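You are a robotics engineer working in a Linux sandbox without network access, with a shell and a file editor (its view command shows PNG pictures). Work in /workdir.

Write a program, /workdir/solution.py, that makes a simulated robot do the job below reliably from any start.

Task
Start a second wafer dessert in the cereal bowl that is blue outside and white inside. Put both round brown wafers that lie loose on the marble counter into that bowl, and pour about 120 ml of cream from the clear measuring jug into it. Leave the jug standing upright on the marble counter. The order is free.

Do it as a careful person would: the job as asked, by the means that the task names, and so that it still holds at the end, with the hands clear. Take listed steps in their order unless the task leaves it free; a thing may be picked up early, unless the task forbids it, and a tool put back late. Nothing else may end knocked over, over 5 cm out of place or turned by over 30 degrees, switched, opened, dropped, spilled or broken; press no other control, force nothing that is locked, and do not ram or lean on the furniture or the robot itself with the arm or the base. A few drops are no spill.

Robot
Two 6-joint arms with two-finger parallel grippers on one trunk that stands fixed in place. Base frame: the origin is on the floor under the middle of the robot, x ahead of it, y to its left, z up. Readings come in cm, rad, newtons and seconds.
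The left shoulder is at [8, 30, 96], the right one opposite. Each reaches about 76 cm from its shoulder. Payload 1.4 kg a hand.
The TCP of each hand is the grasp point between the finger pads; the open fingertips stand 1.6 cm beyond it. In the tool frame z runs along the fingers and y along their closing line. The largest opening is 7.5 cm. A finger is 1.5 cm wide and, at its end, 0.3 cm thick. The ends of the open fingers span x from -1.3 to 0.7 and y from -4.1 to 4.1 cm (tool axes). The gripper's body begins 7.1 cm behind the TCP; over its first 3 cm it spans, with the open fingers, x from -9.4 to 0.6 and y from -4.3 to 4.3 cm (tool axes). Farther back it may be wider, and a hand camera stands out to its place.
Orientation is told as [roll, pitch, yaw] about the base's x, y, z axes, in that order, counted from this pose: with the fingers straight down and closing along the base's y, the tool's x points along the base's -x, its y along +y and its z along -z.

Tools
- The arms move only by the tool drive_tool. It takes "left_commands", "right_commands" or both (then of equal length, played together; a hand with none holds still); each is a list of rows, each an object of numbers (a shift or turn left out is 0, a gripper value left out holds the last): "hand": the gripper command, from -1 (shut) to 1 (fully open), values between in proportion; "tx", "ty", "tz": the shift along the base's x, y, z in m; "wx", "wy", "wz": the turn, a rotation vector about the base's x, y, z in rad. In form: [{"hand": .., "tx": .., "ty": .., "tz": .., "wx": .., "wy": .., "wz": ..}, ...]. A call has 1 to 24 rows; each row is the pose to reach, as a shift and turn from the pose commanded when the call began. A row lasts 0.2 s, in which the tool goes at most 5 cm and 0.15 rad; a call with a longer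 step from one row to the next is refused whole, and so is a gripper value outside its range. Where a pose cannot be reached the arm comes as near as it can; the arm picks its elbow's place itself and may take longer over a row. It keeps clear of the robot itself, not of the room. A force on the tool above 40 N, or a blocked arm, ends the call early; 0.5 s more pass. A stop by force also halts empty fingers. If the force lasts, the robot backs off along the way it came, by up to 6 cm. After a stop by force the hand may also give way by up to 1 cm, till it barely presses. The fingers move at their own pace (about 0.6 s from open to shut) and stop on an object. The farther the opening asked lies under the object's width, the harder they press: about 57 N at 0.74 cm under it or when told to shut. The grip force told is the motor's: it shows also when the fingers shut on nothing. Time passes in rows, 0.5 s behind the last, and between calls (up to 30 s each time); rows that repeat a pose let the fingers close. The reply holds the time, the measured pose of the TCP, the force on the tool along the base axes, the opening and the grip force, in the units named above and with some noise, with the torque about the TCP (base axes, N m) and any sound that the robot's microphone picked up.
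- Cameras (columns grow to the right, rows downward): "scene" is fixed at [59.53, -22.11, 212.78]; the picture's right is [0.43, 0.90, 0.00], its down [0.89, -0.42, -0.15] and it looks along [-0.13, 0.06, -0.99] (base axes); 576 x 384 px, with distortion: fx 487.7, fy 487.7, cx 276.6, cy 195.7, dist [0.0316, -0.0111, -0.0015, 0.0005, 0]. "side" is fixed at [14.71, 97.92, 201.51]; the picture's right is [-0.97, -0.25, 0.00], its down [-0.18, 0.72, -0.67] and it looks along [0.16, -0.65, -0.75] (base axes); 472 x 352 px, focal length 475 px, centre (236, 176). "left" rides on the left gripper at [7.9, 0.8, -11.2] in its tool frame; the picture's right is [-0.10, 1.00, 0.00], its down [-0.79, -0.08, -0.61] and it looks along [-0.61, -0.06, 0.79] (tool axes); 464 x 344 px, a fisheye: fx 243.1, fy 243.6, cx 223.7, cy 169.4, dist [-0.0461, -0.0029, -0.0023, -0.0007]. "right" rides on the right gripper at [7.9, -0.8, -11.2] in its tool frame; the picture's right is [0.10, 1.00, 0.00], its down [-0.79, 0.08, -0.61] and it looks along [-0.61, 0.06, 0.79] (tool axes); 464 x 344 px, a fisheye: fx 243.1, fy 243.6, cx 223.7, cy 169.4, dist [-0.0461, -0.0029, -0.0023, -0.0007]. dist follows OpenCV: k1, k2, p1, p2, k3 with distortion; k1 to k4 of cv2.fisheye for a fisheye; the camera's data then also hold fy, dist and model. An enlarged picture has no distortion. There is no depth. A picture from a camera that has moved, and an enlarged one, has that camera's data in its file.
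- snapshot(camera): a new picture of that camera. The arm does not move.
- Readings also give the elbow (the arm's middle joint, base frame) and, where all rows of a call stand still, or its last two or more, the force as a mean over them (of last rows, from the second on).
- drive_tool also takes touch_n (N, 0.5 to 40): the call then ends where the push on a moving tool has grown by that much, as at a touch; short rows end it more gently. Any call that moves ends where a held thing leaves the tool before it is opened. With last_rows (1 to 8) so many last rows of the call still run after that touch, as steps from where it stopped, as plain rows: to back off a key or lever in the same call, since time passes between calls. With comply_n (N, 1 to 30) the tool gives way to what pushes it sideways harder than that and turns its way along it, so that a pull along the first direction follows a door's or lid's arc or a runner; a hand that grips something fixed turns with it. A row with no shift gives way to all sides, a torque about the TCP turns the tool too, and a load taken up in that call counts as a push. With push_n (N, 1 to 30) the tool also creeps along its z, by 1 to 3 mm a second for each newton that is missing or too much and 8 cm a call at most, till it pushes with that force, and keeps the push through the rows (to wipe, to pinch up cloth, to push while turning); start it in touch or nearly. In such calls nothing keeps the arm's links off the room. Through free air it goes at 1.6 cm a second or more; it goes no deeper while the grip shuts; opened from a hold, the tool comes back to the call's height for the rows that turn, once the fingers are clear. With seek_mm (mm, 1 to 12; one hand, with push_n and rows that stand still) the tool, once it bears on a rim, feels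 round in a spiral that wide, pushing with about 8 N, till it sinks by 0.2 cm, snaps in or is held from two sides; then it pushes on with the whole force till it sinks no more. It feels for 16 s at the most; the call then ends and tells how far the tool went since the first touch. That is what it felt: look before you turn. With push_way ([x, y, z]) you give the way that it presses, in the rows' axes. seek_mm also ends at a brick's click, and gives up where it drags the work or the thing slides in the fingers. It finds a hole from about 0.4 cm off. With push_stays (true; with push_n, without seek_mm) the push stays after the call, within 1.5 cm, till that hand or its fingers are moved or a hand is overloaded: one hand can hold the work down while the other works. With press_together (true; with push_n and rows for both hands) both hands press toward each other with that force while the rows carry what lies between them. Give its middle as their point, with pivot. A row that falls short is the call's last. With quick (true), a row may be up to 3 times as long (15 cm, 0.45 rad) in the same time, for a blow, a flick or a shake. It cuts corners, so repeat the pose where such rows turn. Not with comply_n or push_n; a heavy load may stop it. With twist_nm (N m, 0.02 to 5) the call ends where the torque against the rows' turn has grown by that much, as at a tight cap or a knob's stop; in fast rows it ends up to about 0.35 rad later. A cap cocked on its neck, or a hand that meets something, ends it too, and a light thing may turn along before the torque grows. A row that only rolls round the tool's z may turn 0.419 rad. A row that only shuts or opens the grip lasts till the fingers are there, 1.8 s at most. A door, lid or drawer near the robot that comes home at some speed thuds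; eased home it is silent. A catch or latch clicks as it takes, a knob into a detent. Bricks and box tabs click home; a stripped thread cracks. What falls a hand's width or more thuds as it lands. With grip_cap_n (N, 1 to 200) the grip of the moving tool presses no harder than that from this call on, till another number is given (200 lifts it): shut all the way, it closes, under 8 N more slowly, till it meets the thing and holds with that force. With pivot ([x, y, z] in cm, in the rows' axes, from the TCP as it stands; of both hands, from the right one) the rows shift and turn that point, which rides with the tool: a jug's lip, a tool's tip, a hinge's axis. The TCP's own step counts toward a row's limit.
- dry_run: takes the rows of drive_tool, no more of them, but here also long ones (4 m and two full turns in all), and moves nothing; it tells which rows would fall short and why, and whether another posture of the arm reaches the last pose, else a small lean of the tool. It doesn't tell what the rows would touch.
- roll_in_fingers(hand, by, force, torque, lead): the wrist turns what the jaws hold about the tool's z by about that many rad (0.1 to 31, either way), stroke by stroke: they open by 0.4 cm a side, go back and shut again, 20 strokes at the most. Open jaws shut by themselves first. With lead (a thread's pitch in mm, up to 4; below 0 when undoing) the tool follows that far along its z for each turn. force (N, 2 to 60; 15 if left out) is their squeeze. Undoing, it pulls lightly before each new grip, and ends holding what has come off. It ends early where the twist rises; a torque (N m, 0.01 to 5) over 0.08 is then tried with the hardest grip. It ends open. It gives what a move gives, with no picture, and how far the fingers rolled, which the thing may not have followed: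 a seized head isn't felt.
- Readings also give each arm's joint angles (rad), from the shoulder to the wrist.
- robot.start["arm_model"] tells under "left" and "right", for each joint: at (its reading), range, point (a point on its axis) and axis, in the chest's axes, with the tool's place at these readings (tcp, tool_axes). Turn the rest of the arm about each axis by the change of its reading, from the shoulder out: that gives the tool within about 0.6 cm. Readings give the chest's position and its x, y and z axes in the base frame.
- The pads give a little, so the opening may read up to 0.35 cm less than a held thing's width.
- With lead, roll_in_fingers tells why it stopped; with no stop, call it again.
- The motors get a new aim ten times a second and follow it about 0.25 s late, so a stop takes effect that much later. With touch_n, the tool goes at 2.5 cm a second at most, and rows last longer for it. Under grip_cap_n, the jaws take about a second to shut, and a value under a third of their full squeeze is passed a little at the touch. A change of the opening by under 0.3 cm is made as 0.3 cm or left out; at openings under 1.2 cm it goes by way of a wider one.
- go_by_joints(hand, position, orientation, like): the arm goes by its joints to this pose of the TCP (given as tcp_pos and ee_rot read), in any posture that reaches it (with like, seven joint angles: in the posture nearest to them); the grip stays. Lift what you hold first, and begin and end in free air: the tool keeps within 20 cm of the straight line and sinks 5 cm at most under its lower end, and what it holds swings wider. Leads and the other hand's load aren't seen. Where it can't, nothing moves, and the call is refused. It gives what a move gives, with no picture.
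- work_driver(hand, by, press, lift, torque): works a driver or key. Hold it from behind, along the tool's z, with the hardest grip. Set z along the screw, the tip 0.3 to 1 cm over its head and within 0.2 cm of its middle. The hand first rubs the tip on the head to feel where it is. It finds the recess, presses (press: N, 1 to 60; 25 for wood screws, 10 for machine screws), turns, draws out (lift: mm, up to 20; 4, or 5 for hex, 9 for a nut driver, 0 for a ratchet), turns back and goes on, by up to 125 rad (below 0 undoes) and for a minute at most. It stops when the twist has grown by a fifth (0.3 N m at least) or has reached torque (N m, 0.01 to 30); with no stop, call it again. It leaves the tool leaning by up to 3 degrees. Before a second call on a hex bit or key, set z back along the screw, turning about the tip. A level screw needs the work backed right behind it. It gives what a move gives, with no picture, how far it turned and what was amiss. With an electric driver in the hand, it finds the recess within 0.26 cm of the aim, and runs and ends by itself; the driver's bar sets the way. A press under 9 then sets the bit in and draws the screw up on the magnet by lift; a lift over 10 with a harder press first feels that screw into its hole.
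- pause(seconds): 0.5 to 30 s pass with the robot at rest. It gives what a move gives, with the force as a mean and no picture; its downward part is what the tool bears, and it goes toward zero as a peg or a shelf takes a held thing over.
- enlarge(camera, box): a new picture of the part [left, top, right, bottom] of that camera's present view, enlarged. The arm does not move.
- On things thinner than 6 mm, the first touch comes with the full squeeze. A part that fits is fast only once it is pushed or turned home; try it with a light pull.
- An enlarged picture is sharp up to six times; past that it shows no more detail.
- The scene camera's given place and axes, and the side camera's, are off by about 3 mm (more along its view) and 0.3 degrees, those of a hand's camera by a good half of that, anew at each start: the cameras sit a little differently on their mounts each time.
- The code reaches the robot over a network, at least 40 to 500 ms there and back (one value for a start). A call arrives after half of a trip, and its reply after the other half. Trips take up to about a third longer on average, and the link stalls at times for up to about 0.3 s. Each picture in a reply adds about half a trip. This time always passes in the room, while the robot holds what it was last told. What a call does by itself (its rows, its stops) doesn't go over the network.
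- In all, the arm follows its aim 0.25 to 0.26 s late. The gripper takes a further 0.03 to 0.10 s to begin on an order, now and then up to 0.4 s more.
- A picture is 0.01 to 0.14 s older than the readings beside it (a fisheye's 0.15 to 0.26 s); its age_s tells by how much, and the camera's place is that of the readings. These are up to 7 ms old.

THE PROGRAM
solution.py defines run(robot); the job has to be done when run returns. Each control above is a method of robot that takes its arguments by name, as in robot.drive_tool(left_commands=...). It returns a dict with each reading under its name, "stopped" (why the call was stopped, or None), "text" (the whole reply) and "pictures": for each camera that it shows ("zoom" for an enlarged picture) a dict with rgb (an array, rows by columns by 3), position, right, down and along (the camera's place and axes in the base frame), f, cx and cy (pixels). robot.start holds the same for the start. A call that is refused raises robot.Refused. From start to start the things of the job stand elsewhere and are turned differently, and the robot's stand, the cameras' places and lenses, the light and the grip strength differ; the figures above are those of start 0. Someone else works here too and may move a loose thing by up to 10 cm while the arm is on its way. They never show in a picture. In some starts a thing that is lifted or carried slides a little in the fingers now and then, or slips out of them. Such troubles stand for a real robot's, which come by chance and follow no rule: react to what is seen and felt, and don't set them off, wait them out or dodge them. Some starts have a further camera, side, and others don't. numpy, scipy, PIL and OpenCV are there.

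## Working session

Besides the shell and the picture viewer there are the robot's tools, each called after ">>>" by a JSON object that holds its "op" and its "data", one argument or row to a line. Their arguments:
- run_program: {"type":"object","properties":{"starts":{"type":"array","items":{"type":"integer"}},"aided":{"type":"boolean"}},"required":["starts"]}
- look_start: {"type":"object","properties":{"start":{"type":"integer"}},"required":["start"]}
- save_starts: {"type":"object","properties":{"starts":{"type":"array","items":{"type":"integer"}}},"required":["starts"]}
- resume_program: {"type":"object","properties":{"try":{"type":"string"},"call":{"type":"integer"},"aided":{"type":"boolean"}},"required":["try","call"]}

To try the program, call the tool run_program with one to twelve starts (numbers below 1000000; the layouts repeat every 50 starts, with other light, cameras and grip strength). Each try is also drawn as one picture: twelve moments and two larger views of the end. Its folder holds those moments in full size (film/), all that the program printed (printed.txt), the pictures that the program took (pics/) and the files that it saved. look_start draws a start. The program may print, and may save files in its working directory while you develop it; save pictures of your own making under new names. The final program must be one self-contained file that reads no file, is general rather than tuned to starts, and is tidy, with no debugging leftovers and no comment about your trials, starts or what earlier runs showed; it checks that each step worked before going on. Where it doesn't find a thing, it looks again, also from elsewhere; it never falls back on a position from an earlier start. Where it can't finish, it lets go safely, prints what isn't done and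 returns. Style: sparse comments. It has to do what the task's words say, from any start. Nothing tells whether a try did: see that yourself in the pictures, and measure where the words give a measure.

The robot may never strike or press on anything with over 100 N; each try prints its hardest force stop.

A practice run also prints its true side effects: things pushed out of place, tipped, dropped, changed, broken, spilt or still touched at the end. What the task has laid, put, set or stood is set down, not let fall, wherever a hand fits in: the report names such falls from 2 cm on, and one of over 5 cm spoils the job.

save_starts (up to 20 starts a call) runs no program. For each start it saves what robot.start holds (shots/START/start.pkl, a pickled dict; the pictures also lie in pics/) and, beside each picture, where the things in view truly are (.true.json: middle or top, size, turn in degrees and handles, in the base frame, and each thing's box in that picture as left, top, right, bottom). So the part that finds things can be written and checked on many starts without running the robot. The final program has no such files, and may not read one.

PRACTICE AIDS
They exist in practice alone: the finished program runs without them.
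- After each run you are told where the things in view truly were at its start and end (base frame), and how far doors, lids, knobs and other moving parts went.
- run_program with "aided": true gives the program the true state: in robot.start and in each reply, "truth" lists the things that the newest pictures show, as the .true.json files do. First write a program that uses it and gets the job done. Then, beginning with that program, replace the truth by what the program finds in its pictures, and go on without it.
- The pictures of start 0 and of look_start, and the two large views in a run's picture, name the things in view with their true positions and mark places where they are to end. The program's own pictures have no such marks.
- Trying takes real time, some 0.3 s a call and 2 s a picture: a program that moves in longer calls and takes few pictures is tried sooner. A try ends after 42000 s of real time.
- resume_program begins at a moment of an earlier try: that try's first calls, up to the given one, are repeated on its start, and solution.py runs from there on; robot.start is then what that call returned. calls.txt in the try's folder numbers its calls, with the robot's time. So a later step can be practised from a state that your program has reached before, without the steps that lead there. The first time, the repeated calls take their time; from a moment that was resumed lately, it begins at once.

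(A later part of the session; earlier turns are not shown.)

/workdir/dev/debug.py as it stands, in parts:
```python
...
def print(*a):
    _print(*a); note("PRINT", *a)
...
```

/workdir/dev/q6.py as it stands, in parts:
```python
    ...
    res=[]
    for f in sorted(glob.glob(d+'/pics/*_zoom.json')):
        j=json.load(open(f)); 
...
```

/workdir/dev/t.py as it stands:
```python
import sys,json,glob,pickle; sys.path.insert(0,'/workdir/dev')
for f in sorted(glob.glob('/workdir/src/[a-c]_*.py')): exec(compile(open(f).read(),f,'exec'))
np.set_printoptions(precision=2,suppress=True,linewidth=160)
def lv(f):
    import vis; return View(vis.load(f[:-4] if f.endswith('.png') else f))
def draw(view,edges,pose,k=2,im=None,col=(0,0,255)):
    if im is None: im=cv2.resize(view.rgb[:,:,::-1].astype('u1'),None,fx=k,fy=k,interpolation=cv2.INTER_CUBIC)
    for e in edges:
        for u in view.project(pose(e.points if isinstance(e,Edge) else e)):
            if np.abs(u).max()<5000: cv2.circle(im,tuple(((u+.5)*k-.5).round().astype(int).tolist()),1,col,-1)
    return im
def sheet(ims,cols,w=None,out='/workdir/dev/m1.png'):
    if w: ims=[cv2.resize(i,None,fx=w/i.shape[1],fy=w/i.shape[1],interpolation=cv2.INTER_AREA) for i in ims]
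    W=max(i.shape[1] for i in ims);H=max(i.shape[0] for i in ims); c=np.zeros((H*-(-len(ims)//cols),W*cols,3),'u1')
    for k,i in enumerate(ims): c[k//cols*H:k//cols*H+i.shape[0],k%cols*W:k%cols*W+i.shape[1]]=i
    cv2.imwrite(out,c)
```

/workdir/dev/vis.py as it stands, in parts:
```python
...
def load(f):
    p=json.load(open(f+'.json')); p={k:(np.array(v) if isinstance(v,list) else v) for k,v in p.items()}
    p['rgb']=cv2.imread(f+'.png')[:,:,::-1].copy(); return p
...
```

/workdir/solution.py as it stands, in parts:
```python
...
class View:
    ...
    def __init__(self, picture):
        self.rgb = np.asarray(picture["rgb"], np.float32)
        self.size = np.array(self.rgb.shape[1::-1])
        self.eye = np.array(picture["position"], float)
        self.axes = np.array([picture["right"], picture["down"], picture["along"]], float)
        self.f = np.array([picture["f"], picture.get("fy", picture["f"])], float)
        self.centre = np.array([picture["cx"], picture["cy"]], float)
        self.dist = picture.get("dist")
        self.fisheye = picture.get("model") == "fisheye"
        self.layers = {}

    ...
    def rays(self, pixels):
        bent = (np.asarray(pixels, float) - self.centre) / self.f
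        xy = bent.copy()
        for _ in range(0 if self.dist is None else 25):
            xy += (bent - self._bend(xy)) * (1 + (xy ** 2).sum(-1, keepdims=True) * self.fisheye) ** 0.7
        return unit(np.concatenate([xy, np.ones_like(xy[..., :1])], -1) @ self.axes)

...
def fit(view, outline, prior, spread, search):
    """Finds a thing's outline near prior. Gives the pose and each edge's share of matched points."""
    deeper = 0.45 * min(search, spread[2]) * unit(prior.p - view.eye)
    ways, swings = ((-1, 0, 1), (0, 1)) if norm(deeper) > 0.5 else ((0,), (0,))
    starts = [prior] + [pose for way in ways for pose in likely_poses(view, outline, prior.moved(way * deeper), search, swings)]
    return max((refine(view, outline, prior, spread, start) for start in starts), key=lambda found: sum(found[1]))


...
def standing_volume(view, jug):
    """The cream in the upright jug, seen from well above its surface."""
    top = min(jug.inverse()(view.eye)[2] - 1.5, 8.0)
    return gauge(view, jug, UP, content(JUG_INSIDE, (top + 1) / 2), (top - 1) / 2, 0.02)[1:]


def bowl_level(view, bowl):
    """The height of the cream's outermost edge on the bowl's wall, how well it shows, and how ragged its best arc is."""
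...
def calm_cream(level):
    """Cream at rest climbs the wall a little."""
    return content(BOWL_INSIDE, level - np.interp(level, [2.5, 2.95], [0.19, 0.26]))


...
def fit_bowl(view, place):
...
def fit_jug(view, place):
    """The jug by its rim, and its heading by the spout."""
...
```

>>> {"op": "run_program", "data": {
  "starts": [47,48,49]
}}

```text
start 47: the program ran to its end; ended at 205 s after 180 calls; force stops 0; side effects: none; picture: runs/071_start47/film.png
truly, at the start (base frame, cm): vanilla wafer middle [53.7, 16.2, 90.4], turned -117.0 degrees; cereal bowl middle [57.1, -3.1, 93.4], turned -79.0 degrees; vanilla wafer middle [44.0, -12.3, 90.4], turned 161.0 degrees; measuring jug middle [49.0, -34.3, 97.2], turned -129.0 degrees; counter front top [51.0, -15.0, 90.0], turned -90.0 degrees; kitchen scale tare button middle [59.8, 49.9, 91.9], slid to -0.0 (shut 0.0, open 0.2); top utensil unit drawer middle [62.3, 43.0, 78.0], slid to 0.0 (shut 0.0, open 47.5); second utensil unit drawer middle [62.3, 43.0, 63.6], slid to 0.0 (shut 0.0, open 47.5); right dish cupboard door middle [42.4, -41.9, 51.1], turned to 0.0 degrees (shut 0.0, open 108.0)
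truly, at the end (base frame, cm): vanilla wafer middle [59.2, -0.7, 92.9], turned -72.0 degrees; cereal bowl middle [57.1, -3.1, 93.4], turned -79.0 degrees; vanilla wafer middle [56.8, 0.7, 92.9], turned -161.0 degrees; measuring jug middle [48.6, -34.5, 97.2], turned -128.0 degrees; counter front top [51.0, -15.0, 90.0], turned -90.0 degrees; kitchen scale tare button middle [59.8, 49.9, 91.9], slid to -0.0 (shut 0.0, open 0.2)
truly, parts that move: kitchen scale tare button slides from 0 (shut) to 2 (open) mm: -0 at the start, -0 to -0 on the way, -0 at the end; top utensil unit drawer slides from 0 (shut) to 475 (open) mm: 0 at the start, 0 to 0 on the way, 0 at the end; second utensil unit drawer slides from 0 (shut) to 475 (open) mm: 0 at the start, 0 to 0 on the way, 0 at the end; right dish cupboard door turns from 0 (shut) to 108 (open) degrees: 0 at the start, 0 to 0 on the way, 0 at the end; left dish cupboard door turns from 0 (shut) to 108 (open) degrees: 0 at the start, 0 to 0 on the way, 0 at the end; stand mixer beater turns from 0 (shut) to 180 (open) degrees: 0 at the start, 0 to 0 on the way, 0 at the end
The bowl has got 2 of the two wafers and about 112 ml of cream.

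start 48: the program ran to its end; ended at 294 s after 205 calls; force stops 0; side effects: none; picture: runs/071_start48/film.png
truly, at the start (base frame, cm): vanilla wafer middle [57.2, 31.4, 90.4], turned 125.0 degrees; cereal bowl middle [54.4, 12.7, 93.4], turned 3.0 degrees; vanilla wafer middle [54.5, -2.4, 90.4], turned 97.0 degrees; measuring jug middle [47.5, -22.3, 97.2], turned -17.0 degrees; counter front top [51.0, 0.0, 90.0], turned -90.0 degrees; right dish cupboard door middle [42.4, -26.9, 51.1], turned to 0.0 degrees (shut 0.0, open 108.0); left dish cupboard door middle [42.4, 12.9, 51.1], turned to 0.0 degrees (shut 0.0, open 108.0); top utensil unit drawer middle [62.3, 58.0, 78.0], slid to 0.0 (shut 0.0, open 47.5)
truly, at the end (base frame, cm): vanilla wafer middle [44.0, 10.0, 92.9], turned 128.0 degrees; cereal bowl middle [45.8, 9.6, 93.4], turned 3.0 degrees; vanilla wafer middle [45.3, 13.6, 92.7], turned -16.0 degrees; measuring jug middle [48.3, -23.0, 97.2], turned -28.0 degrees; counter front top [51.0, 0.0, 90.0], turned -90.0 degrees
truly, parts that move: right dish cupboard door turns from 0 (shut) to 108 (open) degrees: 0 at the start, 0 to 0 on the way, 0 at the end; left dish cupboard door turns from 0 (shut) to 108 (open) degrees: 0 at the start, 0 to 0 on the way, 0 at the end; top utensil unit drawer slides from 0 (shut) to 475 (open) mm: 0 at the start, 0 to 0 on the way, 0 at the end; kitchen scale tare button slides from 0 (shut) to 2 (open) mm: -0 at the start, -0 to -0 on the way, -0 at the end; second utensil unit drawer slides from 0 (shut) to 475 (open) mm: 0 at the start, 0 to 0 on the way, 0 at the end; stand mixer beater turns from 0 (shut) to 180 (open) degrees: 0 at the start, 0 to 0 on the way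, 0 at the end; stand mixer head turns from 0 (shut) to 50 (open) degrees: -0 at the start, -0 to -0 on the way, -0 at the end
A step failed: the bowl doesn't show at its place.
The bowl has got 2 of the two wafers and about 123 ml of cream.

start 49: the program ran to its end; ended at 215 s after 183 calls; force stops 0; side effects: none; picture: runs/071_start49/film.png
truly, at the start (base frame, cm): vanilla wafer middle [56.0, 32.5, 90.4], turned 170.0 degrees; cereal bowl middle [47.2, 14.5, 93.4], turned -89.0 degrees; vanilla wafer middle [43.9, 3.2, 90.4], turned -70.0 degrees; measuring jug middle [50.9, -24.3, 97.2], turned -126.0 degrees; counter front top [51.0, 0.0, 90.0], turned -90.0 degrees; right dish cupboard door middle [42.4, -26.9, 51.1], turned to 0.0 degrees (shut 0.0, open 108.0); left dish cupboard door middle [42.4, 12.9, 51.1], turned to 0.0 degrees (shut 0.0, open 108.0); top utensil unit drawer middle [62.3, 58.0, 78.0], slid to 0.0 (shut 0.0, open 47.5)
truly, at the end (base frame, cm): vanilla wafer middle [45.5, 14.4, 93.0], turned -150.0 degrees; cereal bowl middle [47.2, 14.5, 93.4], turned -89.0 degrees; vanilla wafer middle [48.1, 15.3, 93.0], turned -76.0 degrees; measuring jug middle [50.6, -24.2, 97.2], turned -126.0 degrees; counter front top [51.0, 0.0, 90.0], turned -90.0 degrees
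truly, parts that move: right dish cupboard door turns from 0 (shut) to 108 (open) degrees: 0 at the start, 0 to 0 on the way, 0 at the end; left dish cupboard door turns from 0 (shut) to 108 (open) degrees: 0 at the start, 0 to 0 on the way, 0 at the end; top utensil unit drawer slides from 0 (shut) to 475 (open) mm: 0 at the start, 0 to 0 on the way, 0 at the end; kitchen scale tare button slides from 0 (shut) to 2 (open) mm: -0 at the start, -0 to -0 on the way, -0 at the end; second utensil unit drawer slides from 0 (shut) to 475 (open) mm: 0 at the start, 0 to 0 on the way, 0 at the end; stand mixer beater turns from 0 (shut) to 180 (open) degrees: 0 at the start, 0 to 0 on the way, 0 at the end
The bowl has got 2 of the two wafers and about 117 ml of cream.
```

```bash
cd /workdir
for d in runs/069_* runs/070_* runs/071_*; do cmp -s $d/solution.py solution.py && echo -n "same "; done; echo
cd dev; cat > z1.py <<'E'
from t import *
ims=[]
for d in sorted(glob.glob('/workdir/runs/069_*')+glob.glob('/workdir/runs/07[01]_*')):
    Z=[f[:-5] for f in sorted(glob.glob(d+'/pics/*_zoom.json')) if json.load(open(f))['position'][2]>200]
    row=[]
    for f in Z[-2:]:
        im=cv2.imread(f+'.png'); h,w=im.shape[:2]; s=min(h,w); im=cv2.resize(im[(h-s)//2:(h+s)//2,(w-s)//2:(w+s)//2],(256,256),interpolation=cv2.INTER_AREA); row.append(im)
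    im=np.vstack(row); cv2.putText(im,d[-2:],(4,22),0,0.8,(0,0,255),2); ims.append(im)
sheet(ims,5,out='/tmp/m1.png')
ims=[cv2.imread(f) for f in sorted(glob.glob('/workdir/runs/071_start48/film/*.png'))]
sheet(ims[:6],3,420,out='/tmp/m2.png')
E
python3 z1.py; ls ../runs/071_start48/film; ls ../runs/071_start48/pics | grep png | head -40 | tr '\n' ' '
```

```text
same same same same same same same same same same 
00_0s.png
01_28s.png
02_42s.png
03_66s.png
04_87s.png
05_112s.png
06_129s.png
07_155s.png
08_178s.png
09_222s.png
10_261s.png
11_294s.png
000_left.png 000_right.png 000_scene.png 000_side.png 006_scene.png 007_zoom.png 008_zoom.png 011_zoom.png 016_scene.png 017_zoom.png 018_zoom.png 021_zoom.png 022_zoom.png 025_zoom.png 026_zoom.png 030_zoom.png 031_zoom.png 035_zoom.png 040_zoom.png 051_scene.png 052_zoom.png 053_zoom.png 056_zoom.png 057_zoom.png 058_zoom.png 061_zoom.png 062_zoom.png 064_zoom.png 066_zoom.png 067_zoom.png 068_zoom.png 073_zoom.png 078_zoom.png 089_scene.png 090_zoom.png 091_zoom.png 092_scene.png 093_zoom.png 094_zoom.png 096_zoom.png 
```

View /tmp/m1.png

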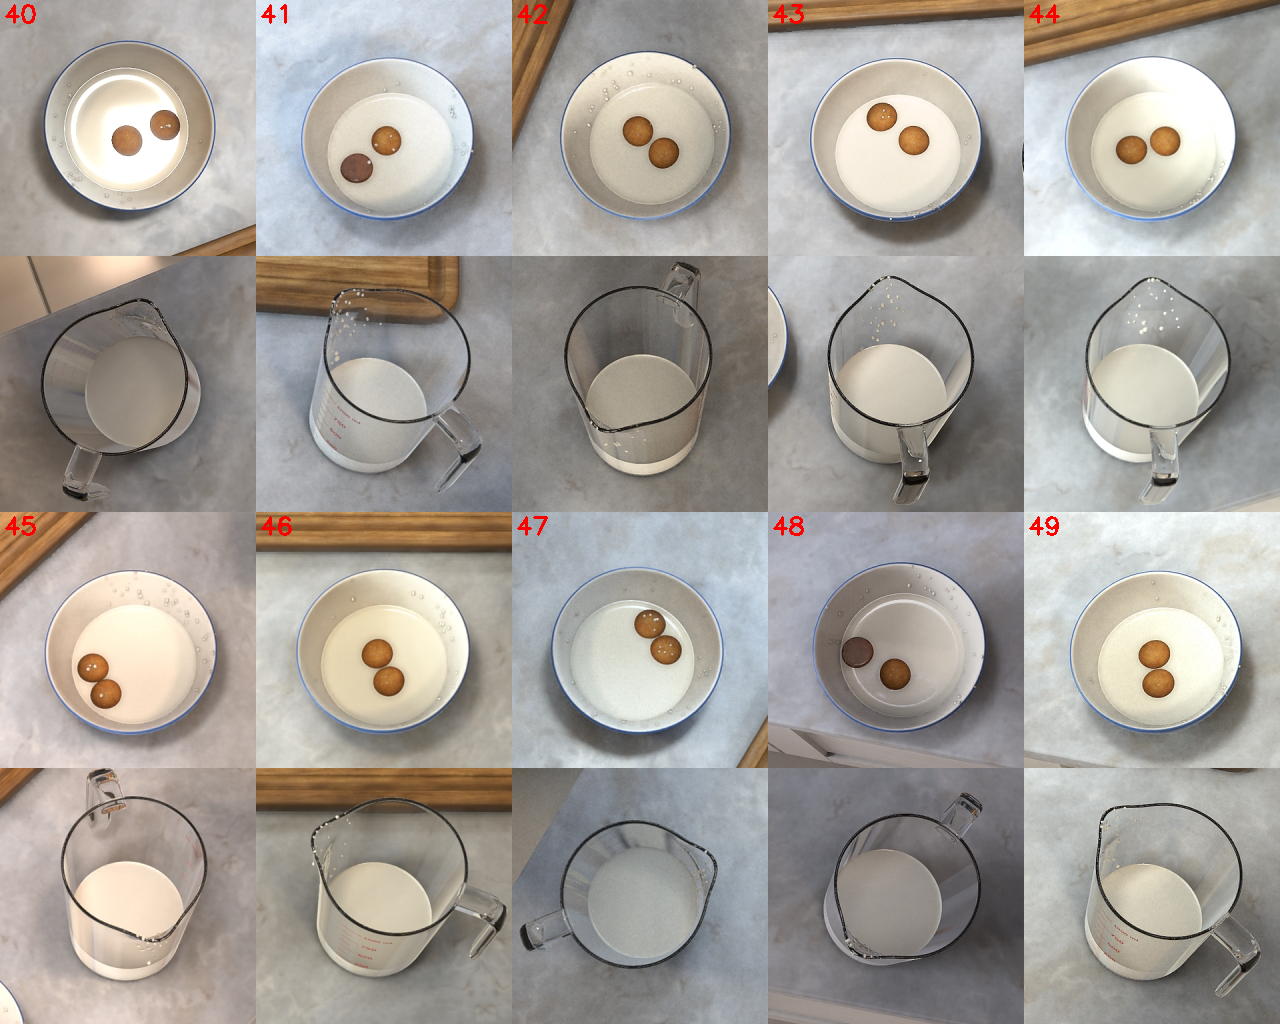

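View /workdir/runs/071_start48/film.png

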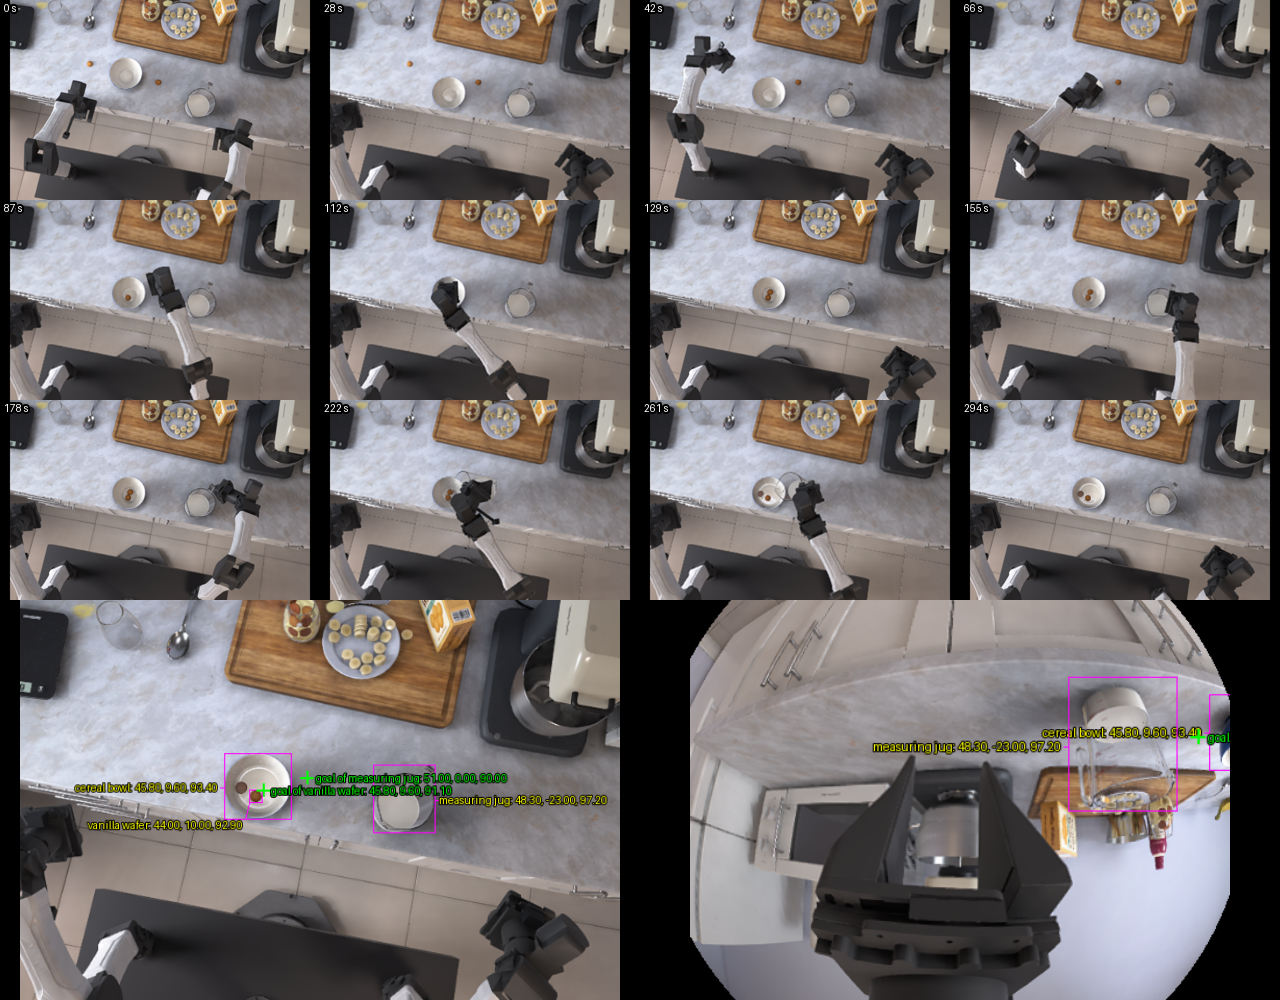

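```bash
cd /workdir/dev; cat > z2.py <<'E'
from t import *
import os
ims=[]
for d in sorted(glob.glob('/workdir/runs/069_*')+glob.glob('/workdir/runs/07[01]_*')):
    F=[f[:-4] for f in sorted(glob.glob(d+'/pics/*.png'))]
    high=lambda f: not os.path.exists(f+'.json') or json.load(open(f+'.json'))['position'][2]>180
    S=[i for i,f in enumerate(F) if f.endswith('scene')]
    last=S[-1]; vols=[]
    starts=[i for i in S[:-1] if i+3<len(F) and high(F[i+1]) and high(F[i+2]) and not high(F[i+3]) and F[i+3].endswith('zoom')]
    for i,h in ((starts[-1],starts[-1]+3),(last,last-1)):
        v=lv(F[i+2]); mid=v.eye+v.rays(v.size/2)*((98-v.eye[2])/v.rays(v.size/2)[2]); jug,_=fit_jug(v,np.r_[mid[:2],90])
        hv=lv(F[h]); p,sh=fit(hv,jug_from_aside,jug,[2,2,2,.07,.07,.06],3.0); vols.append((*standing_volume(hv,p),np.mean(sh[:3])))
    v=lv(F[last+1]); mid=v.eye+v.rays(v.size/2)*((98-v.eye[2])/v.rays(v.size/2)[2]); b,_=fit_bowl(v,np.r_[mid[:2],90])
    print(d[-2:],'jug %.0f -> %.0f = %.0f'%(vols[0][0],vols[1][0],vols[0][0]-vols[1][0]),np.round(vols,2)[:,1:].ravel(),'bowl %.0f'%calm_cream(bowl_level(v,b)[0]),flush=True)
E
python3 z2.py; cd ..; cat runs/069_*/printed.txt runs/07[01]_*/printed.txt | sort | uniq -c; cmp solution.py runs/071_start49/solution.py && echo unchanged; grep -nE "open\(|truth|note\(|pickle|start [0-9]|run [0-9]" solution.py
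```

```text
40 jug 313 -> 198 = 115 [0.22 1.   0.27 1.  ] bowl 119
41 jug 326 -> 203 = 123 [0.27 0.98 0.27 1.  ] bowl 119
42 jug 370 -> 248 = 122 [0.28 1.   0.29 1.  ] bowl 119
43 jug 398 -> 277 = 122 [0.22 1.   0.2  1.  ] bowl 119
44 jug 393 -> 275 = 118 [0.31 1.   0.31 1.  ] bowl 117
45 jug 386 -> 269 = 117 [0.25 0.99 0.24 0.95] bowl 116
46 jug 306 -> 186 = 120 [0.26 1.   0.28 1.  ] bowl 121
47 jug 311 -> 199 = 112 [0.26 1.   0.25 0.98] bowl 113
48 jug 382 -> 258 = 125 [0.27 0.97 0.29 0.93] bowl 123
49 jug 345 -> 227 = 117 [0.24 1.   0.2  0.99] bowl 117
      1 A step failed: the bowl doesn't show at its place.
      1 A step failed: the move stopped in row 7 (left hand): the held thing left the tool.
      4 A step failed: the wafer isn't pinched at its middle.
      1 The bowl has got 2 of the two wafers and about 112 ml of cream.
      1 The bowl has got 2 of the two wafers and about 115 ml of cream.
      2 The bowl has got 2 of the two wafers and about 117 ml of cream.
      4 The bowl has got 2 of the two wafers and about 119 ml of cream.
      1 The bowl has got 2 of the two wafers and about 120 ml of cream.
      1 The bowl has got 2 of the two wafers and about 123 ml of cream.
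unchanged
```

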